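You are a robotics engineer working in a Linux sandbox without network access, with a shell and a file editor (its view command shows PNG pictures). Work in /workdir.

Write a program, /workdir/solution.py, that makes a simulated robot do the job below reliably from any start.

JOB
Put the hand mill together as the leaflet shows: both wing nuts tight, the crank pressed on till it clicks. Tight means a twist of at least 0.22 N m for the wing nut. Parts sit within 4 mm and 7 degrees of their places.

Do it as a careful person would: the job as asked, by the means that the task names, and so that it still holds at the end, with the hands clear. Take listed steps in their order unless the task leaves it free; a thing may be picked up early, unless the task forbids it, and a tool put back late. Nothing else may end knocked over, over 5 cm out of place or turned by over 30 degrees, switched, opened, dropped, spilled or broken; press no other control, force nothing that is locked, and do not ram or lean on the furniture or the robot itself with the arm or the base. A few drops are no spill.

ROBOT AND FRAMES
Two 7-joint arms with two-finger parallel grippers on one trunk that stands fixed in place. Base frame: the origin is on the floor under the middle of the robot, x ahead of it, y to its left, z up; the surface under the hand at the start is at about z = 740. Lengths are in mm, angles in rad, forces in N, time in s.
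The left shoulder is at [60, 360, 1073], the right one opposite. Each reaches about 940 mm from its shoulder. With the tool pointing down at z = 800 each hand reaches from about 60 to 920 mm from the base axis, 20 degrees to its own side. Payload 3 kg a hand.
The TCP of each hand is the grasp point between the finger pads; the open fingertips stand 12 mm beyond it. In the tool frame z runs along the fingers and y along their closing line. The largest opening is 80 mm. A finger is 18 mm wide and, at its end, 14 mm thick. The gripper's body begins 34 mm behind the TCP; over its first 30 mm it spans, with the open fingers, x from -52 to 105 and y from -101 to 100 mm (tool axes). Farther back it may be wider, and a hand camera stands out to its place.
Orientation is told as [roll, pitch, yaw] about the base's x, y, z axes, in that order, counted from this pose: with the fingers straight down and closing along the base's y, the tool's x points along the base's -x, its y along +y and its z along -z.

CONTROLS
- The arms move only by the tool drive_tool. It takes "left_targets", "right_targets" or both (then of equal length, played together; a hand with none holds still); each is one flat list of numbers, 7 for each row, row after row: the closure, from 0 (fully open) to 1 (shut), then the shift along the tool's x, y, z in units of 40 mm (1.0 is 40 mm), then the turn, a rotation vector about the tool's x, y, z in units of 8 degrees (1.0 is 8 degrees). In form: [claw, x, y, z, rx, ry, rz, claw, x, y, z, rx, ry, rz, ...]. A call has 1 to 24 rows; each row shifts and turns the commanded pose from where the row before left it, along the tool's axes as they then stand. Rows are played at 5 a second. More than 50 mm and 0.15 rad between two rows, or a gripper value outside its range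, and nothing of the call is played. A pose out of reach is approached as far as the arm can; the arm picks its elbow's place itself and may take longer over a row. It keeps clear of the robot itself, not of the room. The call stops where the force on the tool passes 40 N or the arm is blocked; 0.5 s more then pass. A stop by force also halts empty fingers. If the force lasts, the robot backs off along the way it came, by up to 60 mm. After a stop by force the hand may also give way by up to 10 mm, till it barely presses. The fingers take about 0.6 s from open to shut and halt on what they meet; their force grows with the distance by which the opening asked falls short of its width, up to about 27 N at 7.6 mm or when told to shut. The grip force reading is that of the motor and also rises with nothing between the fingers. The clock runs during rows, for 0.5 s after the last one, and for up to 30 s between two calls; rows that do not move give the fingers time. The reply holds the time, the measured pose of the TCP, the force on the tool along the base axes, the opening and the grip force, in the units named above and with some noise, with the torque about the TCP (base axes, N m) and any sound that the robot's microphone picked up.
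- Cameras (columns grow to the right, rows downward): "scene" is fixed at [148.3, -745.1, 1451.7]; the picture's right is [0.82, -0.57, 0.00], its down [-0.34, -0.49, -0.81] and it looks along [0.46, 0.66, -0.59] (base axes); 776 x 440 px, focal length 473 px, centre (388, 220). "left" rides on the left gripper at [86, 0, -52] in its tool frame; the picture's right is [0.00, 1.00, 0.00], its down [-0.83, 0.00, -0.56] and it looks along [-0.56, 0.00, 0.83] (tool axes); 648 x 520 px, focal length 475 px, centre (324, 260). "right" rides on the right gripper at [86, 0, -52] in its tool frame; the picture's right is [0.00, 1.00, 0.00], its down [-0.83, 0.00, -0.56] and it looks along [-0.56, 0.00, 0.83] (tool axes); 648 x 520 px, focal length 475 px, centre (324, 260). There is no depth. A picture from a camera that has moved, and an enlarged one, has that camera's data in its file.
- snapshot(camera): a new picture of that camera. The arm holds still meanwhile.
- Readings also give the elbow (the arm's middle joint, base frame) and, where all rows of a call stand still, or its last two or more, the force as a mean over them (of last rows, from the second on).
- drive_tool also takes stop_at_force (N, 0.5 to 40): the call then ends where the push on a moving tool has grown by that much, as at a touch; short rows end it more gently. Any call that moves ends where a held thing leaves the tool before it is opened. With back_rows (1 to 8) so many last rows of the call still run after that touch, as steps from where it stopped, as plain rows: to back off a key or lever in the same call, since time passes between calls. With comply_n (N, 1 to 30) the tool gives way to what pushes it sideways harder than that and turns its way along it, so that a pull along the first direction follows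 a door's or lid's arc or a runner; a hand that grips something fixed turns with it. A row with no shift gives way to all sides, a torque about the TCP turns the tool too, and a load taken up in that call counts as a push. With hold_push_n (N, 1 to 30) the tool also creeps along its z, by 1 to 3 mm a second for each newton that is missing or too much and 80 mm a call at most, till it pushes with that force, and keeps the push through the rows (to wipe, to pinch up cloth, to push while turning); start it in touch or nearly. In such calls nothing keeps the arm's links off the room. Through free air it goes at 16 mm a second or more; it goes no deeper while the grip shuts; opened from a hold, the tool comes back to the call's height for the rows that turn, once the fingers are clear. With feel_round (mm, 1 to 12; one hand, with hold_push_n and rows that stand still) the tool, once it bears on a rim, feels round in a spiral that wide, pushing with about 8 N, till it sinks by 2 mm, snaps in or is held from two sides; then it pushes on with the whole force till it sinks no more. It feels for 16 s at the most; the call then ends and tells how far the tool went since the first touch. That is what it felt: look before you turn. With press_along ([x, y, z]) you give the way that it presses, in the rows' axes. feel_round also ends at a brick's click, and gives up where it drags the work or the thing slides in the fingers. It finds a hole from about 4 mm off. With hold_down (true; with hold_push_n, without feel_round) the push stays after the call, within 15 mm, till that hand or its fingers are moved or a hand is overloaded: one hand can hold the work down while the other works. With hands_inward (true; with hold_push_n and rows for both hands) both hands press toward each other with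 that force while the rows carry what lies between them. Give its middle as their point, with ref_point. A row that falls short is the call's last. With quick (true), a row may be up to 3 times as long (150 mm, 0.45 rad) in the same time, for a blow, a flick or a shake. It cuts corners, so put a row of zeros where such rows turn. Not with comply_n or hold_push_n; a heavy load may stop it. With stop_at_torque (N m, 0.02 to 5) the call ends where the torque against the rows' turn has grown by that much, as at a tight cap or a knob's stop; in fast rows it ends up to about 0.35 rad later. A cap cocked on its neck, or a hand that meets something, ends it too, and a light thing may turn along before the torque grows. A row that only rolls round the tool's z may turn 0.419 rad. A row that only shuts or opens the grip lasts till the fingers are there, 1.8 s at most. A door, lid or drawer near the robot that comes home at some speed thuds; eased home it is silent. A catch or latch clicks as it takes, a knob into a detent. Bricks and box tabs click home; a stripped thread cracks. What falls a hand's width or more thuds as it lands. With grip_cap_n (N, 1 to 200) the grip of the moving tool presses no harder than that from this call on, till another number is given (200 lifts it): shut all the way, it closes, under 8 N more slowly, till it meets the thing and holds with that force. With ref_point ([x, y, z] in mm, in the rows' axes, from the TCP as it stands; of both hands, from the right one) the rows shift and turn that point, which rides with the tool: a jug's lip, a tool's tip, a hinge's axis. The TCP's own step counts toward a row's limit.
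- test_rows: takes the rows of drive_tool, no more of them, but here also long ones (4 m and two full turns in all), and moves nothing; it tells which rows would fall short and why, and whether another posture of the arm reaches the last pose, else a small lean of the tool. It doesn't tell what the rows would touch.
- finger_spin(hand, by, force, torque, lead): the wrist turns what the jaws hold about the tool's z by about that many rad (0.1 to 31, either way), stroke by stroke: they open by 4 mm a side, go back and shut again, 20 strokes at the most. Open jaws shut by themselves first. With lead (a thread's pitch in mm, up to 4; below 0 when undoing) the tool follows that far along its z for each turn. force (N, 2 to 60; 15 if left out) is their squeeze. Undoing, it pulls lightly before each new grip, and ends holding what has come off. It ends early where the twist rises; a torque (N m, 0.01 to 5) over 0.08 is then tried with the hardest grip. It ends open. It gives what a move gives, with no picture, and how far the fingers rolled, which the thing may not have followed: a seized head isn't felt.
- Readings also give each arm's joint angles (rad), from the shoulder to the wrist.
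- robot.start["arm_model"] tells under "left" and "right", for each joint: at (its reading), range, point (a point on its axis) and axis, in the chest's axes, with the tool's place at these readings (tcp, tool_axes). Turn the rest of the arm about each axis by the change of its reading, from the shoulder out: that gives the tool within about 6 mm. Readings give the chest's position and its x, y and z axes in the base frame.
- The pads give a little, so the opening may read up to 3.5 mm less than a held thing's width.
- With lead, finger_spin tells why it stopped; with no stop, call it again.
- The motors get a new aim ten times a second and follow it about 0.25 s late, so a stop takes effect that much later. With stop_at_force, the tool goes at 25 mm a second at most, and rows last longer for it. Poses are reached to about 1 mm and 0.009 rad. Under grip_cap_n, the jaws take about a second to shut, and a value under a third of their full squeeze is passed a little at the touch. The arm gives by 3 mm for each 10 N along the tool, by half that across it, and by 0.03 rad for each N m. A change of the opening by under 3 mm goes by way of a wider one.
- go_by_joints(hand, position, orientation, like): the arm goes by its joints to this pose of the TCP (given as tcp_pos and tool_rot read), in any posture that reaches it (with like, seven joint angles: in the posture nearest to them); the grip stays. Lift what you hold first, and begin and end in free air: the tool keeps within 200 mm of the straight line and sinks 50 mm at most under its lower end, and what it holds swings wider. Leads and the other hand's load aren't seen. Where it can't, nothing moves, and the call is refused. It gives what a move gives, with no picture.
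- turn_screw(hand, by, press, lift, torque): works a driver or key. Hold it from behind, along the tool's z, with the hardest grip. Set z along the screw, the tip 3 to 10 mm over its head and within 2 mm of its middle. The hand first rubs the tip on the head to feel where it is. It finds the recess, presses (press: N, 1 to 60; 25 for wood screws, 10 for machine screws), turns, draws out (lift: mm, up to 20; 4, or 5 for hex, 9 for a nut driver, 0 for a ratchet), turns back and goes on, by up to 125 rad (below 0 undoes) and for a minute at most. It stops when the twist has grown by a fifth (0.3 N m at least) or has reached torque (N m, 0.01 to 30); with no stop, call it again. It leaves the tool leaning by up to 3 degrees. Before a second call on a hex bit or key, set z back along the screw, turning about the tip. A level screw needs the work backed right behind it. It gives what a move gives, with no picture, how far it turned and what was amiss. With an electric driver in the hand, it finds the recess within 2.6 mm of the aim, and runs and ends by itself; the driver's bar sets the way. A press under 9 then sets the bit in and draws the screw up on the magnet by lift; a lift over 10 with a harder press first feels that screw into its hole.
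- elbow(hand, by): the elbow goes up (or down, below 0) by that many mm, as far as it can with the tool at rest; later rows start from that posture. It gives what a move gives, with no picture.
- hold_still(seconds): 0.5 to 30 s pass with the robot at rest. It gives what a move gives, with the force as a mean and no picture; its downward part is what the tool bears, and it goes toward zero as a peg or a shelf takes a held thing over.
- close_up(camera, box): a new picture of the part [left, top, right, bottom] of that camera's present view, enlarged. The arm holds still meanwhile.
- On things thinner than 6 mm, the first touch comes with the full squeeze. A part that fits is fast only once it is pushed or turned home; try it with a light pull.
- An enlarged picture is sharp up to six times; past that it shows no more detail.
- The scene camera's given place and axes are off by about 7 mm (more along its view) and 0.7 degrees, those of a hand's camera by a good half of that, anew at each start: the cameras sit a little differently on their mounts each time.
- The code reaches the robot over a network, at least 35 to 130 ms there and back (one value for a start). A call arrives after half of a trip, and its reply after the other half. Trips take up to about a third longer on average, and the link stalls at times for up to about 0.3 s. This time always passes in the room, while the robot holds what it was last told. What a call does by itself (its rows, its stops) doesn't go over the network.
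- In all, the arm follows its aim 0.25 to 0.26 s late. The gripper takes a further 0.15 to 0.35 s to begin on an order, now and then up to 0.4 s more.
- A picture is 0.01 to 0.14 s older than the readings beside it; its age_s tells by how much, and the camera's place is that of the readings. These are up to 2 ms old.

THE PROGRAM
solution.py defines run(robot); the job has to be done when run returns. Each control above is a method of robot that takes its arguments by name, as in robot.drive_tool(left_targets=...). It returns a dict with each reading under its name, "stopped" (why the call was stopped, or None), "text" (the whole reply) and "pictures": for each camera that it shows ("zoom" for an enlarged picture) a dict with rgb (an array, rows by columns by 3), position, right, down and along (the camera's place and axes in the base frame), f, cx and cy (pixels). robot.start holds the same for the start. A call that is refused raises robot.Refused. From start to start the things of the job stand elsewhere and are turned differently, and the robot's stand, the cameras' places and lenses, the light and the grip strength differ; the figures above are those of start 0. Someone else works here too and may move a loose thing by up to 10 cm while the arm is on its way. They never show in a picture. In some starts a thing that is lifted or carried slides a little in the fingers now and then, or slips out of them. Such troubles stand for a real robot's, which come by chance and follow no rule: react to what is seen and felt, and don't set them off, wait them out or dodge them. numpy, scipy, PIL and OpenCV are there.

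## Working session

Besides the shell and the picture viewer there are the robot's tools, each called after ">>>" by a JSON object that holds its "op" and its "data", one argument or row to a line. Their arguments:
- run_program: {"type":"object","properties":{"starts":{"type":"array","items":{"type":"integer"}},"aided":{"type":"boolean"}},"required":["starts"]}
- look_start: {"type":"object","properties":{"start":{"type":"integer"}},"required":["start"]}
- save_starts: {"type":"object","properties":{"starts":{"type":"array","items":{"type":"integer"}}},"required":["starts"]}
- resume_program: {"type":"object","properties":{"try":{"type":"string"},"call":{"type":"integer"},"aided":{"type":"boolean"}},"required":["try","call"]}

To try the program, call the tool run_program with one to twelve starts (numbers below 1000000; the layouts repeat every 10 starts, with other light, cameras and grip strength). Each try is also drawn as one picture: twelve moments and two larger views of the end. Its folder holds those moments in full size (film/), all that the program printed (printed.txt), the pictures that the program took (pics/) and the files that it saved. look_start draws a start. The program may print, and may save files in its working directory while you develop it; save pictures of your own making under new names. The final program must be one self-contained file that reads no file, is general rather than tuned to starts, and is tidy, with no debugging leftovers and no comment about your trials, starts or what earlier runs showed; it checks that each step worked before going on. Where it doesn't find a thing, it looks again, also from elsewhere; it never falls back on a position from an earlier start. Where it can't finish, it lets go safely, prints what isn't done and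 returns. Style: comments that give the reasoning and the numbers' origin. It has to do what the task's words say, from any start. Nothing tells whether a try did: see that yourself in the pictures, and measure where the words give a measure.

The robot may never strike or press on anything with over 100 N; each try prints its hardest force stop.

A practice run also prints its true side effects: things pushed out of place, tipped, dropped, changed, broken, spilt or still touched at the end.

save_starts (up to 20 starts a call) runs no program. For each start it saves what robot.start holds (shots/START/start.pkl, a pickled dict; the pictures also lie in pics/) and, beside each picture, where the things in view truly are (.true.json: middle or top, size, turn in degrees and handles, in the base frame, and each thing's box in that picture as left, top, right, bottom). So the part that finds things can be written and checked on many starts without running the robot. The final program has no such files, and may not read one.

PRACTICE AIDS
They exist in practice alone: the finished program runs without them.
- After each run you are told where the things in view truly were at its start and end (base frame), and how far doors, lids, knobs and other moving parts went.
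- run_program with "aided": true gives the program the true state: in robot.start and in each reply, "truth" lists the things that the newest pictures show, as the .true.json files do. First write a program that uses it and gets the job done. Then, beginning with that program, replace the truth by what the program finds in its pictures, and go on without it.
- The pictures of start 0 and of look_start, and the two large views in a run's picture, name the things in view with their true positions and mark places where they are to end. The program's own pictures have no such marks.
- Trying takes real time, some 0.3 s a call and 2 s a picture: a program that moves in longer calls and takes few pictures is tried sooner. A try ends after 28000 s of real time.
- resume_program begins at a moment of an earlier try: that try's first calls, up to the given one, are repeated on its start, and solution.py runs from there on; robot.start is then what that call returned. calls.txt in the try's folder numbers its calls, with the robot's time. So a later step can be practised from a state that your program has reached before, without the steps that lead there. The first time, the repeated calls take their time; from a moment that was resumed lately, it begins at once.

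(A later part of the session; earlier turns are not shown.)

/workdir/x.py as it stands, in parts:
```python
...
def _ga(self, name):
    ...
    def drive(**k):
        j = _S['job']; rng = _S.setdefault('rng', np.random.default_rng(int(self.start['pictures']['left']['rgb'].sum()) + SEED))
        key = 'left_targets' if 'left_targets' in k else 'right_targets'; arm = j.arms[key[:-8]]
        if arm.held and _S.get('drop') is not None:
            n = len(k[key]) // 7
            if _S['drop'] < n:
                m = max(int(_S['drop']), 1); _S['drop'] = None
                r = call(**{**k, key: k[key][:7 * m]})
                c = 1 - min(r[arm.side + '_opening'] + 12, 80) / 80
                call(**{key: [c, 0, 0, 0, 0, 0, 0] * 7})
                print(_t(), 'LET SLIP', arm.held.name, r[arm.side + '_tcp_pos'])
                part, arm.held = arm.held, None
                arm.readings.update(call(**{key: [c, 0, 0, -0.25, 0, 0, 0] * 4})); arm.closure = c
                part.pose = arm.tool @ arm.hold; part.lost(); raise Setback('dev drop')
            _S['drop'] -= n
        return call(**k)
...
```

```bash
cd /workdir; for s in 80 81 82 83 84 85 86 87 88 89 90 91; do echo "=== $s"; grep -h "LET SLIP\|####\|STOP.*\(force\|block\|leant\)" runs/054_start$s/log.txt | sed 's/in mounting grip after/OK/; s/LET SLIP/drop/; s/^ *\[ *[0-9]* #\([0-9]*\)\]/\1/; s/ \+/ /g; s/#### //' | cut -c1-150 | tr '\n' ';' | sed 's/\.[0-9]//g'; echo; done
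```

```text
=== 80
69 auger OK 18 s;120 crank OK 16 s;123 drop crank [709, -437, 810];151 crank OK 40 s;155 drop crank [745, -337, 884];213 crank OK 77 s;216 drop crank [737, -355, 797];241 crank OK 41 s;266 hopper OK 17 s;269 drop hopper [650, -242, 1037];377 hopper OK 155 s;381 drop hopper [648, -231, 1036];497 UNRECOVERED there is no place to put the hopper down;499 UNRECOVERED there is no place to put the hopper down;
=== 81
100 auger OK 20 s;183 crank OK 56 s;186 drop crank [697, -442, 885];211 crank OK 38 s;214 drop crank [705, -439, 883];236 crank OK 36 s;239 drop crank [733, -368, 883];327 crank OK 114 s;467 hopper OK 207 s;470 drop hopper [607, -665, 1022];609 UNRECOVERED the hopper is not to be seen;623 eared plate OK 18 s;626 drop eared plate [746, 71, 922];656 eared plate OK 40 s;819 hubbed plate OK 21 s;824 drop hubbed plate [640, -75, 916];976 UNRECOVERED the hubbed plate is not to be seen;
=== 82
106 auger OK 26 s;109 drop auger [633, 298, 796];131 auger OK 35 s;135 drop auger [649, 103, 881];160 auger OK 39 s;213 eared plate OK 20 s;216 drop eared plate [662, 72, 921];319 UNRECOVERED the eared plate cannot be got at;331 hubbed plate OK 16 s;334 drop hubbed plate [773, 189, 965];398 UNRECOVERED the hubbed plate cannot be got at;413 bridge OK 17 s;416 drop bridge [589, 172, 839];1471 STOP stopped in row 18 (left hand): the force on the tool passed its limit at 40 N (the readings are from after the stop); the commanded pose is ;1472 UNRECOVERED the bridge had to be pushed;
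=== 83
96 auger OK 20 s;99 drop auger [604, 234, 824];127 auger OK 38 s;130 drop auger [624, 178, 825];156 auger OK 38 s;203 eared plate OK 21 s;206 drop eared plate [722, 146, 926];231 eared plate OK 35 s;234 drop eared plate [708, 146, 859];260 eared plate OK 38 s;307 hubbed plate OK 19 s;310 drop hubbed plate [898, 341, 940];337 hubbed plate OK 34 s;340 drop hubbed plate [883, 348, 897];432 UNRECOVERED the hubbed plate cannot be got at;462 bridge OK 43 s;465 drop bridge [591, 105, 849];489 bridge OK 37 s;492 drop bridge [589, 109, 818];520 bridge OK 42 s;551 wing nut OK 21 s;554 drop wing nut [681, 146, 855];608 wing nut OK 74 s;611 drop wing nut [632, 302, 799];738 wing nut OK 202 s;741 drop wing nut [658, 218, 830];769 wing nut OK 36 s;792 wing nut OK 20 s;796 drop wing nut [601, 88, 868];859 wing nut OK 80 s;862 drop wing nut [604, 212, 802];890 wing nut OK 39 s;894 drop wing nut [590, 59, 881];949 wing nut OK 81 s;975 crank OK 20 s;977 UNRECOVERED the crank slipped out of the fingers;
=== 84
75 auger OK 21 s;78 drop auger [646, 25, 872];105 auger OK 39 s;108 drop auger [620, 4, 880];176 auger OK 97 s;249 eared plate OK 22 s;252 drop eared plate [694, 11, 920];305 eared plate OK 75 s;308 drop eared plate [728, 47, 853];338 eared plate OK 40 s;383 hubbed plate OK 17 s;388 drop hubbed plate [639, -75, 915];462 hubbed plate OK 129 s;467 drop hubbed plate [649, -57, 881];541 hubbed plate OK 128 s;591 bridge OK 21 s;594 drop bridge [590, -16, 877];621 bridge OK 42 s;624 drop bridge [594, -16, 885];651 bridge OK 41 s;695 wing nut OK 24 s;722 wing nut OK 36 s;725 drop wing nut [734, 185, 785];779 wing nut OK 75 s;782 drop wing nut [715, 35, 847];808 wing nut OK 38 s;836 wing nut OK 19 s;839 drop wing nut [594, -32, 873];896 wing nut OK 80 s;899 drop wing nut [600, -26, 862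];952 wing nut OK 76 s;
=== 85
73 auger OK 21 s;124 crank OK 23 s;127 drop crank [706, -331, 835];152 crank OK 42 s;155 drop crank [712, -339, 830];179 crank OK 40 s;182 drop crank [700, -369, 824];212 crank OK 46 s;237 hopper OK 18 s;240 drop hopper [783, -295, 893];307 hopper OK 98 s;310 drop hopper [728, -518, 909];364 hopper OK 86 s;367 drop hopper [654, -259, 1082];425 hopper OK 82 s;456 eared plate OK 22 s;459 drop eared plate [683, 48, 921];553 eared plate OK 133 s;609 hubbed plate OK 20 s;612 drop hubbed plate [670, 8, 964];682 STOP stopped in row 10 (left hand): the arm was blocked (forearm on something outside); the commanded pose is now the measured one ['the left fore;683 STOP None ['the left forearm leant on something, up to 6 N'] [ 0 0. -4] [770 90 831] 29;714 hubbed plate OK 138 s;719 drop hubbed plate [650, -7, 879];876 UNRECOVERED the hubbed plate is not to be seen;
=== 86
73 auger OK 18 s;76 drop auger [655, 180, 833];103 auger OK 38 s;106 drop auger [670, 143, 812];135 auger OK 40 s;190 eared plate OK 20 s;193 drop eared plate [741, 59, 923];358 eared plate OK 257 s;361 drop eared plate [667, 90, 876];419 eared plate OK 80 s;473 hubbed plate OK 20 s;476 drop hubbed plate [844, 163, 966];550 hubbed plate OK 112 s;555 drop hubbed plate [698, -8, 880];690 UNRECOVERED the hubbed plate is not to be seen;723 bridge OK 44 s;726 drop bridge [600, 102, 822];756 bridge OK 39 s;759 drop bridge [637, 18, 877];786 bridge OK 41 s;810 wing nut OK 24 s;814 drop wing nut [775, 40, 848];866 wing nut OK 74 s;869 drop wing nut [767, 76, 838];976 wing nut OK 156 s;
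=== 87
96 auger OK 20 s;99 drop auger [612, 286, 812];126 auger OK 37 s;129 drop auger [641, 132, 865];155 auger OK 36 s;208 eared plate OK 20 s;211 drop eared plate [678, 92, 922];313 eared plate OK 133 s;316 drop eared plate [586, 269, 812];343 eared plate OK 35 s;388 hubbed plate OK 17 s;391 drop hubbed plate [729, 134, 965];577 hubbed plate OK 256 s;580 drop hubbed plate [662, 105, 857];629 hubbed plate OK 76 s;689 bridge OK 40 s;693 drop bridge [589, 63, 885];717 bridge OK 35 s;720 drop bridge [590, 84, 824];745 bridge OK 36 s;795 wing nut OK 18 s;799 drop wing nut [710, 58, 877];851 wing nut OK 72 s;855 drop wing nut [709, 58, 879];904 STOP None ['the left forearm leant on something, up to 29 N'] [ 0 -0 -1] [732 146 763] 14;905 STOP None ['the left forearm leant on something, up to 32 N'] [-0 -0 -0] [732 147 764] 39;906 STOP None ['the left forearm leant on something, up to 31 N'] [-0 0 -0] [710 147 804] 39;959 wing nut OK 144 s;
=== 88
72 auger OK 27 s;123 crank OK 20 s;126 drop crank [718, -321, 842];207 crank OK 109 s;210 drop crank [724, -318, 798];239 crank OK 46 s;243 drop crank [743, -286, 882];269 crank OK 41 s;296 hopper OK 19 s;300 drop hopper [649, -179, 1035];439 UNRECOVERED the hopper is not to be seen;459 eared plate OK 23 s;462 drop eared plate [693, 59, 922];487 eared plate OK 37 s;573 hubbed plate OK 17 s;576 drop hubbed plate [899, 292, 868];598 hubbed plate OK 30 s;601 drop hubbed plate [843, 223, 963];715 UNRECOVERED the hubbed plate is not to be seen;728 bridge OK 17 s;731 drop bridge [580, 32, 884];757 bridge OK 37 s;760 drop bridge [583, 42, 885];788 bridge OK 39 s;816 wing nut OK 21 s;820 drop wing nut [591, 9, 879];870 wing nut OK 70 s;
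=== 89
101 auger OK 19 s;104 drop auger [603, 370, 811];128 auger OK 34 s;131 drop auger [643, 221, 869];157 auger OK 38 s;209 eared plate OK 21 s;212 drop eared plate [745, 271, 923];242 eared plate OK 38 s;245 drop eared plate [689, 270, 908];269 eared plate OK 36 s;311 hubbed plate OK 14 s;314 drop hubbed plate [638, 122, 942];581 UNRECOVERED the fingers did not get hold of the hubbed plate;606 bridge OK 32 s;609 drop bridge [579, 209, 806];698 bridge OK 129 s;701 drop bridge [707, 176, 867];1254 UNRECOVERED the bridge is not to be seen;
=== 90
74 auger OK 19 s;77 drop auger [632, 64, 853];105 auger OK 41 s;108 drop auger [662, 12, 879];171 auger OK 75 s;255 eared plate OK 22 s;259 drop eared plate [639, -52, 915];358 eared plate OK 142 s;361 drop eared plate [599, 211, 818];387 eared plate OK 39 s;445 hubbed plate OK 22 s;448 drop hubbed plate [792, 110, 964];499 hubbed plate OK 80 s;502 drop hubbed plate [665, 17, 855];565 hubbed plate OK 89 s;616 bridge OK 20 s;619 drop bridge [591, -27, 878];659 bridge OK 66 s;662 drop bridge [593, -31, 876];687 bridge OK 37 s;735 wing nut OK 18 s;739 drop wing nut [705, -39, 877];822 wing nut OK 122 s;825 drop wing nut [683, -2, 832];954 wing nut OK 170 s;
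=== 91
100 auger OK 21 s;103 drop auger [654, 188, 799];129 auger OK 37 s;132 drop auger [648, 23, 869];162 auger OK 42 s;208 eared plate OK 16 s;211 drop eared plate [766, 92, 918];237 eared plate OK 35 s;240 drop eared plate [668, 24, 919];267 eared plate OK 36 s;312 hubbed plate OK 18 s;315 drop hubbed plate [896, 240, 901];341 hubbed plate OK 39 s;344 drop hubbed plate [788, 263, 810];367 hubbed plate OK 36 s;413 bridge OK 18 s;416 drop bridge [587, -5, 806];446 bridge OK 42 s;450 drop bridge [589, -37, 885];476 bridge OK 40 s;540 wing nut OK 24 s;543 drop wing nut [761, 141, 803];614 STOP None ['the left forearm leant on something, up to 30 N'] [0 0 1. ] [730 169 788] 46;615 STOP None ['the left forearm leant on something, up to 26 N'] [-0 0 0] [730 168 788] 30;617 STOP stopped in row 2 (left hand): the arm was blocked; the commanded pose is now the measured one ['the left forearm leant on something, up to 30;619 STOP None ['the left forearm leant on something, up to 4 N'] [ 0 0. -0] [ 561 518 1084] 30;637 wing nut OK 143 s;641 drop wing nut [708, -41, 878];664 wing nut OK 35 s;667 drop wing nut [687, -13, 880];758 STOP stopped in row 1 (left hand): the force on the tool passed its limit at 40 N (the readings are from after the stop); the commanded pose is no;814 wing nut OK 228 s;858 UNRECOVERED the wing nut cannot be got at;908 crank OK 55 s;
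```

```bash
cd /workdir && f(){ awk -v a=$2 -v b=$3 '{ if (match($0,/#[0-9]+\]/)) n=substr($0,RSTART+1,RLENGTH-2)+0; if (n>=a && n<=b) print }' runs/054_start$1/log.txt | grep -v "reach:" | cut -c1-${4:-230}; }; echo 85; f 85 660 690 330; echo 87; f 87 885 915; echo 91; f 91 590 620; echo ..; f 91 735 760 330; echo 82; f 82 1455 1472 330
```

```text
85
[ 965 #660] saw hubbed plate [694.   97.6 753.7] s1.70  err[ 1.  -0.4 -0.3] tilt180 79
[ 988 #675] pick hubbed plate True 29.2 5
[ 988 #676]  held hubbed plate e0.86 e0.87  slide [ 0.9  3.1 26.1] [651.5  -9.6   4.2] rel [ 43.3 161.3 -95.1] [-919.3  123.6 -246.9]  err[ 0.6 -0.   0. ] tilt143 [80]
[ 994 #679]  held hubbed plate e0.87  slide [ 1.1  2.8 25.6] [650.9 -13.7   2.6] rel [107.  162.  -68.7] [  436.7  -453.6 -1524.8]  err[-0.1 -0.3  0.2] tilt57 [81]
     [ 996 #682] STOP stopped in row 10 (left hand): the arm was blocked (forearm on something outside); the commanded pose is now the measured one ['the left forearm leant on something, up to 31 N'] [ 0.2  0.1 -2.6] [770.9  91.  807.7] 29.5
[ 998 #682]    touch left left [ -2.7  -0.4 -13.3] F [ 0.2  0.1 -2.6] w 29.5
     [ 998 #683] STOP None ['the left forearm leant on something, up to 6 N'] [ 0.3  0.  -4.4] [770.1  90.4 831.5] 29.5
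[1001 #686]  held hubbed plate e0.87  slide [ 0.8  2.6 25.4] [652.1  -7.4   3.4] rel [ 68.7 163.7 -67.1] [  444.3  -452.  -1519.5]  err[-0.5 -0.7 -0.3] tilt57 [82]
87
[1209 #885]    shut True lean [ -0. -55.] h 0.9 F [-0.7 -0.4  1.3] 14.3 want 26.6 cost 11.1
[1210 #886] pick wing nut True 14.3 1
[1210 #887]  held wing nut e0.74 e0.76  slide [ 4.   1.8 -1.7] [  8.2 320.5 -51.8] rel [  17.9   23.9 -117.8] [ 1756.6   775.8 -1796.4]  err[-4.7  0.9 -4.5] tilt91 [113]
[1223 #890]  held wing nut e0.76 e0.75  slide [-0.4 -0.2  2.8] [ -8.3 137.1 -88.1] rel [  6.3 123.  -61.4] [  801.    853.7 -1421.7]  err[-5.7 -5.6  2.2] tilt82 [114]
[1234 #901]  held wing nut e0.76 e0.76  slide [-1.8 -5.3  3.3] [ 180.8 -160.7 -148.1] rel [  8.1 114.2 -79.9] [ 507.4  857.3 -873. ]  err[ -2.8 -13.6   2.6] tilt83 [115]
     [1238 #904] STOP None ['the left forearm leant on something, up to 29 N'] [ 0.1 -0.1 -1.2] [732.2 146.8 763.9] 14.2
     [1240 #905] STOP None ['the left forearm leant on something, up to 32 N'] [-0.3 -0.5 -0.8] [732.5 147.3 764.4] 39.3
     [1241 #906] STOP None ['the left forearm leant on something, up to 31 N'] [-0.7  0.6 -0.2] [710.2 147.4 804.1] 39.3
[1243 #906] put down
[1243 #906] pick wing nut False 39.3 
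[1250 #912] saw wing nut [730.  152.7 747. ] s1.52  err[-0.  -3.3 -0. ] tilt90 116
[1251 #915] saw wing nut [730.2 154.5 747.1] s1.61  err[ 0.2 -1.5  0.1] tilt90 117
91
[ 829 #593] saw wing nut [792.4 144.8 748. ] s1.70  err[0.4 0.8 1. ] tilt90 77
[ 840 #603]    shut True lean [0. 0.] h 0.2 F [ 0.  -0.7 -0.8] 34.4 want 32.8 cost 5.5
[ 842 #604] pick wing nut True 34.4 1
[ 842 #605]  held wing nut e0.86  slide [ 0.1 -0.7 -0.7] [-10.6  -7.2 -33.5] rel [  73.5  230.7 -110.7] [ 1614.5  1295.7 -1197.4]  err[-0.7  1.2  0.2] tilt90 [78]
[ 848 #608]  held wing nut e0.88  slide [-0.  -0.7 -0.2] [-20.2 -18.5 -12. ] rel [ 21.1 280.4 -98.4] [ 648.5 1689.4  895.8]  err[-0.6 -0.9 -0.5] tilt36 [79]
     [ 855 #614] STOP None ['the left forearm leant on something, up to 30 N'] [0.1 0.6 1. ] [730.6 169.2 788.9] 46.3
[ 857 #614] put down
     [ 857 #615] STOP None ['the left forearm leant on something, up to 26 N'] [-0.3  0.5  0.3] [730.8 168.9 788.6] 30.6
     [ 858 #617] STOP stopped in row 2 (left hand): the arm was blocked; the commanded pose is now the measured one ['the left forearm leant on something, up to 30 N'] [ 0.4  0.1 -0.4] [729.8 168.  788.6] 30.6
Trying again: the left arm was stopped on its way.
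     [ 859 #619] STOP None ['the left forearm leant on something, up to 4 N'] [ 0.5  0.  -0.6] [ 561.5  518.2 1084.6] 30.6
..
[1045 #738] examine wing nut True s1.62 e0.69  [ 643.3 -102.2  746.8] tilt 115  err[-0.7  0.8  0.8] tilt115 [93, 94, 95]
[1045 #738] pick wing nut False 80.1 
[1058 #745] saw wing nut [ 642.8 -102.4  746.5] s1.24  err[-1.2  0.6  0.5] tilt115 96
     [1070 #758] STOP stopped in row 1 (left hand): the force on the tool passed its limit at 40 N (the readings are from after the stop); the commanded pose is now the measured one [] [ 0.5 -0.4 -0.7] [642.1 -84.  755.1] 26.8
[1074 #759]    shut True lean [ -0.8 -55. ] h -1.0 F [ 0.2  0.3 -0.5] 0.0 want 14.0 cost 21.9
82
[2167 #1455] examine bridge True s1.30 e0.55  [613.5 343.  739.4] tilt 42  err[  3.5   7.  -21.6] tilt180 [267, 268, 269]
[2167 #1455] pick bridge False 79.7 
[2175 #1457] pick bridge False 79.7 
[2176 #1459] pick bridge False 80.2 
     [2190 #1471] STOP stopped in row 18 (left hand): the force on the tool passed its limit at 40 N (the readings are from after the stop); the commanded pose is now the measured one [] [-0.2  0.6  0. ] [606.4 353.3 752.3] 0.0
[2194 #1471]    touch left left [ 15.  -23.9   0.5] F [-0.2  0.6  0. ] w 0.0
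[2194 #1471] LOST bridge [652.6 273.3 739.4] [([611.0, 325.0, 761.0], 180, 73.0)]
[2196 #1472] shove bridge True
[2196 #1472] #### UNRECOVERED the bridge had to be pushed
Not done: eared plate, hubbed plate, bridge, wing nut, wing nut, crank, hopper
```

```bash
cd /workdir; ls; wc -l src/*.py; cat mk.sh; diff -r src src_052
```

```text
c1.py
dbg.py
dev.py
drops.py
e1.py
e2.py
e3.py
e4.py
e5.py
e6.py
e7.py
e8.py
e9.py
ed.py
f1.py
f2.py
f3.py
f4.py
f5.py
f6.py
f7.py
fitdev.py
kin.py
lib0.py
log.txt
m.jpg
mk.sh
mont.py
nutdrops.py
off.py
off_old.py
old_shape.py
pics
probe.py
probe_nut.py
quick.py
runs
shots
sl.py
slips.py
sol_052.py
solution.py
src
src_027
src_033
src_040
src_045
src_051
src_052
start0
t1.py
t10.py
t11.py
t12.py
t13.py
t14.py
t15.py
t16.py
t17.py
t18.py
t19.py
t2.py
t20.py
t21.py
t22.py
t23.py
t24.py
t25.py
t26.py
t27.py
t28.py
t3.py
t4.py
t5.py
t6.py
t7.py
t7o.py
t8.py
t9.py
tv.py
v
verbose.py
x.py
x_hub.py
x_res.py
xlib.py
  114 src/10_geom.py
  134 src/20_shape.py
  120 src/25_parts.py
  248 src/27_grips.py
  159 src/30_arm.py
  271 src/40_vision.py
   85 src/50_room.py
  460 src/60_bench.py
  309 src/70_job.py
 1900 total
cd /workdir; if [ "$1" = final ]; then cat src/*.py > solution.py; else cat src/*.py dbg.py $1 > solution.py; fi; python3 -c "exec(open('solution.py').read())"
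diff -r src/27_grips.py src_052/27_grips.py
57d56
<         self.misses = []  # the tool's poses from which it was not got hold of
63,65d61
< 
<     def missed_from(self, tool):
<         return sum(distance(tool, miss) < 15 and turn_between(tool, miss) < 0.5 for miss in self.misses)
diff -r src/60_bench.py src_052/60_bench.py
31,32c31
<         # The rack is placed by the eared plate in it, which is seen from afar; hence 6 mm are added all round.
<         self.rack = Thing("rack", Shape("wood").box((-62, -24, -47), (62, 90, -25)))
---
>         self.rack = Thing("rack", Shape("wood").box((-53, -18, -47), (56, 84, -25)))  # in the eared plate's frame
244,245c243
<         """The best clear ways to grip a part where it lies, as (cost, grip, the part's pose for it).
<         A way that has failed twice is left out: something that is not known must be in it."""
---
>         """The best clear ways to grip a part where it lies, as (cost, grip, the part's pose for it)."""
248,249c246
<             tool = T @ grip.pose
<             if tool[2, 2] < -0.1 and part.missed_from(tool) < 2:
---
>             if (T @ grip.pose)[2, 2] < -0.1:
251c248
<                 ways.append((grip.cost + arm.strain(tool) + 0.6 * change + 3 * part.missed_from(tool), grip, T))
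---
>                 ways.append((grip.cost + arm.strain(T @ grip.pose) + 0.6 * change, grip, T))
296d292
<         part.misses.append(tool)  # till it has been lifted
310d305
<                     part.misses.clear()
```

```bash
cd /workdir; cat src/10_geom.py src/20_shape.py src/25_parts.py
```

```text
"""Puts the hand mill together in the leaflet's order: auger, eared plate, hubbed plate, bridge,
two wing nuts, crank, hopper.

Everything is found with the hands' cameras, by fitting models of the things to the pictures; the
mill itself, seen from several sides, shows how the cameras sit.  Each part is looked at again just
before it is gripped, measured in the fingers in front of its place while the other hand's camera
looks on, slid on under a force limit, and measured once more after it has been let go.  The nuts
are tightened by the wrist's torque reading; the crank has to click and to stand a light pull.
A part that was moved, or has slipped out, is searched for, turned upright if need be, and taken again.
"""
import contextlib
import copy
import functools
import itertools
import re

import cv2
import numpy as np
from scipy.spatial import cKDTree
from scipy.spatial.transform import Rotation

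# ----------------------------------------------------------------------------
# Geometry.  Millimetres and radians; a pose is a 4 x 4 matrix.
# ----------------------------------------------------------------------------
X, Y, Z = np.eye(3)
ORIGIN = np.zeros(3)
FINGERS_DOWN = np.diag([-1.0, 1.0, -1.0])  # the tool's axes at roll, pitch, yaw 0


def vec(*numbers):
    return np.array(numbers, float)


def norm(v):
    return float(np.linalg.norm(v))


def unit(v):
    v = np.asarray(v, float)
    return v / np.maximum(np.linalg.norm(v, axis=-1, keepdims=True), 1e-12)


def turn(rotvec):
    return Rotation.from_rotvec(np.array(rotvec, float)).as_matrix()


def turn_vector(matrix):
    return Rotation.from_matrix(matrix).as_rotvec()


def pose(place=ORIGIN, axes=np.eye(3)):
    T = np.eye(4)
    T[:3, :3], T[:3, 3] = axes, place
    return T


def squared_up(T):
    """T without the rounding errors that pile up in its axes."""
    return pose(T[:3, 3], turn(turn_vector(T[:3, :3])))


def inverse(T):
    return pose(-T[:3, :3].T @ T[:3, 3], T[:3, :3].T)


def apply(T, points):
    return np.asarray(points, float) @ T[:3, :3].T + T[:3, 3]


def shifted(T, by):
    return pose(T[:3, 3] + by, T[:3, :3])


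def backed(tool, by):
    """The tool drawn back along its fingers."""
    return shifted(tool, -by * tool[:3, 2])


def rolled(T, angle):
    """T turned about its own y, which is the axis of the mill and of every part."""
    return T @ pose(ORIGIN, turn(Y * angle))


def distance(A, B):
    return norm(A[:3, 3] - B[:3, 3])


def turn_between(A, B):
    return norm(turn_vector(A[:3, :3].T @ B[:3, :3]))


def angle_between(a, b):
    return float(np.arctan2(norm(np.cross(a, b)), np.dot(a, b)))


def tilt_of(T):
    """How far a part's axis is from upright."""
    return angle_between(T[:3, 1], Z)


def nudge(six):
    """The pose that shifts by six[:3] and turns by six[3:]."""
    return pose(six[:3], turn(six[3:]))


def axes_from(z, x):
    """Right-handed axes with this z and with x as near to the given one as can be."""
    z = unit(z)
    x = unit(np.asarray(x, float) - z * np.dot(x, z))
    return np.column_stack([x, np.cross(z, x), z])


def wrap(angle, period=2 * np.pi):
    return (angle + period / 2) % period - period / 2


# ----------------------------------------------------------------------------
# Shapes: turned solids and slabs, with the edges that they show to a camera.
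# ----------------------------------------------------------------------------
def circle(origin, frame, radius, height, count):
    angle = np.arange(count) * 2 * np.pi / count
    return origin + np.column_stack([radius * np.cos(angle), radius * np.sin(angle), 0 * angle + height]) @ frame.T


class Shape:
    def __init__(self, colour="grey"):
        self.cones, self.rings, self.slabs, self.lines = [], [], [], []
        self.lumps = []  # (colour, corners) of convex pieces, for silhouettes
        self.skin = np.zeros((0, 3))  # points on the surface, for clearances
        self.colour = colour

    def paint(self, colour):
        """Sets the colour of the pieces that are added next."""
        self.colour = colour
        return self

    def middle(self):
        return (self.skin.min(0) + self.skin.max(0)) / 2

    def size(self):
        return 2 * np.linalg.norm(self.skin - self.middle, axis=1).max()

    def cover(self, points):
        """Adds skin points; of those that share a 5 mm cell, one is enough."""
        points = np.vstack([self.skin, points])
        self.skin = points[np.unique(np.round(points / 5), axis=0, return_index=True)[1]]

    def turned(self, origin, axis, profile, edges=True):
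        """Adds a solid of revolution; profile: (radius, height), anticlockwise round the material."""
        origin, axis, profile = vec(*origin), vec(*axis), np.array(profile, float)
        frame = axes_from(axis, X if abs(axis[0]) < 0.9 else Y)
        steps = np.diff(profile, axis=0)
        normals = unit(np.column_stack([steps[:, 1], -steps[:, 0]]))
        for a, b, normal in zip(profile, profile[1:], normals):
            self.cones.append((origin, frame, a, b, normal, edges))
            if normal[0] > 0:
                self.lumps.append((self.colour, np.vstack([circle(origin, frame, *end, 16) for end in (a, b)])))
            self.cover(np.vstack([circle(origin, frame, r, h, int(r) + 6)
                                  for r, h in np.linspace(a, b, int(norm(b - a) / 6) + 2)]))
        closed = np.allclose(profile[0], profile[-1])
        for i in range(0 if closed else 1, len(normals)):
            # A bend of under 30 degrees shows no crease.
            if edges and profile[i, 0] > 0 and normals[i - 1] @ normals[i] < 0.87:
                self.rings.append((origin, frame, profile[i], unit(normals[i - 1] + normals[i])))
        return self

    def rod(self, origin, axis, radius, start, end, bore=0.0, edges=True):
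        profile = [(bore, start), (radius, start), (radius, end), (bore, end)]
        return self.turned(origin, axis, profile + profile[:1] if bore else profile, edges)

    def slab(self, corners, thickness, edges=True):
        """Adds a convex polygon, given by its corners, drawn out to both sides."""
        corners = np.array(corners, float)
        sides = np.roll(corners, -1, axis=0) - corners
        face = unit(np.cross(sides[0], sides[1]))
        outs, half = unit(np.cross(sides, face)), face * thickness / 2
        normals = np.vstack([outs, face, -face])
        spots = np.vstack([corners, corners[0] + half, corners[0] - half])
        self.slabs.append((normals, (normals * spots).sum(1)))
        self.lumps.append((self.colour, np.vstack([corners - half, corners + half])))
        step = max(5, np.abs(sides).max() / 20)
        rim = np.vstack([np.linspace(c, c + s, int(norm(s) / step) + 2) for c, s in zip(corners, sides)])
        inward = np.linspace(rim, corners.mean(0), int(np.abs(sides).max() / step / 2) + 1).reshape(-1, 3)
        self.cover(np.vstack([inward - half, inward + half]))
        for i, corner in enumerate(corners if edges else ()):
            self.lines.append((corner - half, corner + half, unit(outs[i - 1] + outs[i])))
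            for s in (-1, 1):
                self.lines.append((corner + s * half, corner + sides[i] + s * half, unit(outs[i] + s * face)))
        return self

    def box(self, low, high, edges=True):
        (x0, y0, z0), (x1, y1, z1) = low, high
        z = (z0 + z1) / 2
        return self.slab([(x0, y0, z), (x1, y0, z), (x1, y1, z), (x0, y1, z)], abs(z1 - z0), edges)

    def outline(self, eye, spacing):
        """Points on the creases and on the outlines seen from eye: place, tangent, outward way."""
        parts, lines = [], list(self.lines)
        for origin, frame, (r, h), out in self.rings:
            radial = circle(np.zeros(3), frame, 1, 0, max(12, int(2 * np.pi * r / spacing)))
            parts.append((origin + r * radial + h * frame[:, 2], np.cross(frame[:, 2], radial),
                          out[0] * radial + out[1] * frame[:, 2]))
        for origin, frame, a, b, normal, edges in self.cones:
            if not edges or normal[0] < 0.3:
                continue
            e = (eye - origin) @ frame
            grazing = (a[0] - normal[1] * (e[2] - a[1]) / normal[0]) / max(np.hypot(*e[:2]), 1e-6)
            for side in (-1, 1) if abs(grazing) < 1 else ():
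                angle = np.arctan2(e[1], e[0]) + side * np.arccos(grazing)
                radial = frame @ vec(np.cos(angle), np.sin(angle), 0)
                lines.append((*(origin + r * radial + h * frame[:, 2] for r, h in (a, b)),
                              normal[0] * radial + normal[1] * frame[:, 2]))
        for a, b, out in lines:
            count = int(norm(b - a) / spacing)
            if count:
                share = (np.arange(count)[:, None] + 0.5) / count
                parts.append((a + share * (b - a), np.tile(unit(b - a), (count, 1)),
                              np.tile(out, (count, 1))))
        return [np.vstack(column) for column in zip(*parts)]

    def hides(self, points, eye):
        """Which of the points have some of this shape between them and the eye."""
        hidden = np.zeros(len(points), bool)
        rays = eye - points
        with np.errstate(all="ignore"):
            for origin, frame, a, b, _, _ in self.cones:
                p, d = (points - origin) @ frame, rays @ frame
                if abs(a[1] - b[1]) < 1e-6:
                    t = (a[1] - p[:, 2]) / d[:, 2]
                    r = np.hypot(p[:, 0] + t * d[:, 0], p[:, 1] + t * d[:, 1])
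                    hidden |= (t > 0) & (t < 1) & ((r - a[0]) * (r - b[0]) <= 0)
                    continue
                slope = (b[0] - a[0]) / (b[1] - a[1])
                r, dr = a[0] + slope * (p[:, 2] - a[1]), slope * d[:, 2]
                qa = d[:, 0] ** 2 + d[:, 1] ** 2 - dr ** 2
                qb = p[:, 0] * d[:, 0] + p[:, 1] * d[:, 1] - r * dr
                root = np.sqrt(qb ** 2 - qa * (p[:, 0] ** 2 + p[:, 1] ** 2 - r ** 2))
                for t in ((-qb - root) / qa, (-qb + root) / qa):
                    h = p[:, 2] + t * d[:, 2]
                    hidden |= (t > 0) & (t < 1) & ((h - a[1]) * (h - b[1]) <= 0)
            for normals, offsets in self.slabs:
                rate = rays @ normals.T
                t = (offsets - points @ normals.T) / rate
                enter, leave = np.where(rate < 0, t, -np.inf).max(1), np.where(rate >= 0, t, np.inf).min(1)
                hidden |= (enter < leave) & (leave > 0) & (enter < 1)
        return hidden


# ----------------------------------------------------------------------------
# The mill and its parts.  Sizes were measured in enlarged pictures.
# The mill's frame lies in the middle of its flange: y along the studs, z up.
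# A part's frame has y along its axis; it goes on towards -y.
# ----------------------------------------------------------------------------
AXIS_HEIGHT = 140  # of the mill's axis over the table
TABLE_EDGE = -140  # the x of the table's near edge
STUD_X = 60
NECK_Y, NECK_TOP = -48, 52.2
UPRIGHT = turn(X * np.pi / 2)  # stands a part's axis on end


def mill_shape():
    shape = Shape().turned(ORIGIN, Y, [
        (7.3, -109.8), (15, -109.8), (15, -91.4), (26, -91.4), (26, -6), (45.8, -6), (45.8, 0),
        (19, 0), (19, -85), (7.3, -85), (7.3, -109.8)])
    shape.rod((0, NECK_Y, 0), Z, 23, 5, NECK_TOP, bore=17.3)
    for side in (-1, 1):
        shape.rod((side * STUD_X, 0, 0), Y, 3, -2, 59)
        shape.box((side * 40, -8, -11), (side * 72, -0.3, 11), edges=False)
    shape.turned((0, -39, 0), Z, [(32, -129), (18, -105), (15, -70), (19, -20)], edges=False)
    return shape.box((-45, -84, -AXIS_HEIGHT), (45, 6, -129), edges=False)


def auger_shape():
    shape = Shape().turned(ORIGIN, Y, [
        (0, 0), (3.3, 0), (5.5, 2.2), (5.5, 17.3), (6.9, 19.3), (6.9, 47), (13.9, 47), (13.9, 50), (0, 50)])
    shape.rod(ORIGIN, Y, 17, 53, 127, edges=False)  # stands for the helix, whose turn is not known
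    return shape.turned(ORIGIN, Y, [(0, 127), (18, 127), (18, 130), (7.9, 130), (7.9, 163.7), (5.6, 166), (0, 166)])


def eared_shape():
    shape = Shape().rod(ORIGIN, Y, 45, -3.5, 3.5, bore=20)
    for side in (-1, 1):
        shape.rod((side * STUD_X, 0, 0), Y, 10.6, -3.5, 3.5, bore=3.5)
        shape.box((side * 40, -3.4, -6), (side * 55, 3.4, 6), edges=False)
    return shape


def hubbed_shape():
    shape = Shape().rod(ORIGIN, Y, 44, 0, 7, bore=8.4).paint("brass")
    return shape.turned(ORIGIN, Y, [(16, 7), (16, 28), (8.4, 28), (8.4, 7)])


def bridge_shape():
    shape = Shape("red").box((-55, 31, -9), (55, 37.9, 9)).rod(ORIGIN, Y, 9, 37, 42)
    for side in (-1, 1):
        shape.rod((side * STUD_X, 0, 0), Y, 10, 0, 38, bore=3.4)
    return shape


def nut_shape():
    shape = Shape("brass").rod(ORIGIN, Y, 7.5, 0, 9.5, bore=3.3)
    for side in (-1, 1):
        wing = [(5.1, 0.5), (17.7, 9.5), (17.7, 21), (11, 21), (5.1, 9.5)]
        shape.slab([(0, y, side * r) for r, y in wing], 3.3)
    return shape


def crank_shape():
    shape = Shape().turned(ORIGIN, Y, [(0, 18), (5.8, 18), (5.8, 0), (13.2, 0), (13.2, 19), (10.3, 22), (0, 22)])
    shape.box((10, 6, -5), (98, 15, 5)).paint("wood")
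    return shape.turned((95, 0, 0), Y, [(0, 15), (8.8, 15), (12.2, 29.5), (12.2, 75), (8.8, 85), (0, 85)])


def hopper_shape():
    return Shape().turned(ORIGIN, Y, [
        (14.3, 0), (16.8, 0), (16.8, 22), (54, 77.5), (54, 85), (50.4, 85), (50.4, 76), (14.3, 19), (14.3, 0)])


def leaflet_shape():
    shape = Shape().slab([(0, -211, 0), (0, 211, 0), (151, 211, 261), (151, -211, 261)], 3)
    return shape.box((0, -211, 0), (170, 211, 2), edges=False)


def hand_boxes(opening):
    """The hand as boxes (low, high) in its tool frame: pads, fingers, body, camera, wrist."""
    gap = opening / 2
    boxes = [((-9.5, gap, -12), (9.5, gap + 14.5, 12)), ((-11, gap, -34), (11, gap + 26, -12))]
    boxes += [((x0, -y1, z0), (x1, -y0, z1)) for (x0, y0, z0), (x1, y1, z1) in boxes]
    boxes += [((-26, -101, -64), (26, 101, -35)), ((-34, -102, -105), (34, 102, -64)), ((-53, -22, -84), (0, 22, -41)),
              ((68, -20, -78), (92, 20, -41)), ((92, -20, -78), (106, 20, -52)), ((30, -10, -102), (80, 10, -58)),
              ((-46, -100, -150), (46, 100, -105)), ((-60, -60, -260), (60, 60, -150))]
    return np.array(boxes, float)


def hand_shape(opening, fingers_only=False):
    shape = Shape()
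    for low, high in hand_boxes(opening)[:4 if fingers_only else None]:
        shape.box(low, high, edges=False)
    return shape


class Thing:
    """Something on the table.  Its rests are the poses it can lie in, each with the period of
    its looks as it is turned about the vertical."""

    def __init__(self, name, shape, *rests):
        self.name, self.shape, self.rests = name, shape, rests
        self.pose = None

    @property
    def middle(self):
        return apply(self.pose, self.shape.middle)

    @property
    def bottom(self):
        return apply(self.pose, self.shape.skin)[:, 2].min()

    def at(self, T):
        """A copy at another pose."""
        other = copy.copy(self)
        other.pose = T
        return other


def resting(height, axes=np.eye(3), period=2 * np.pi):
    return pose(Z * height, axes), period
```

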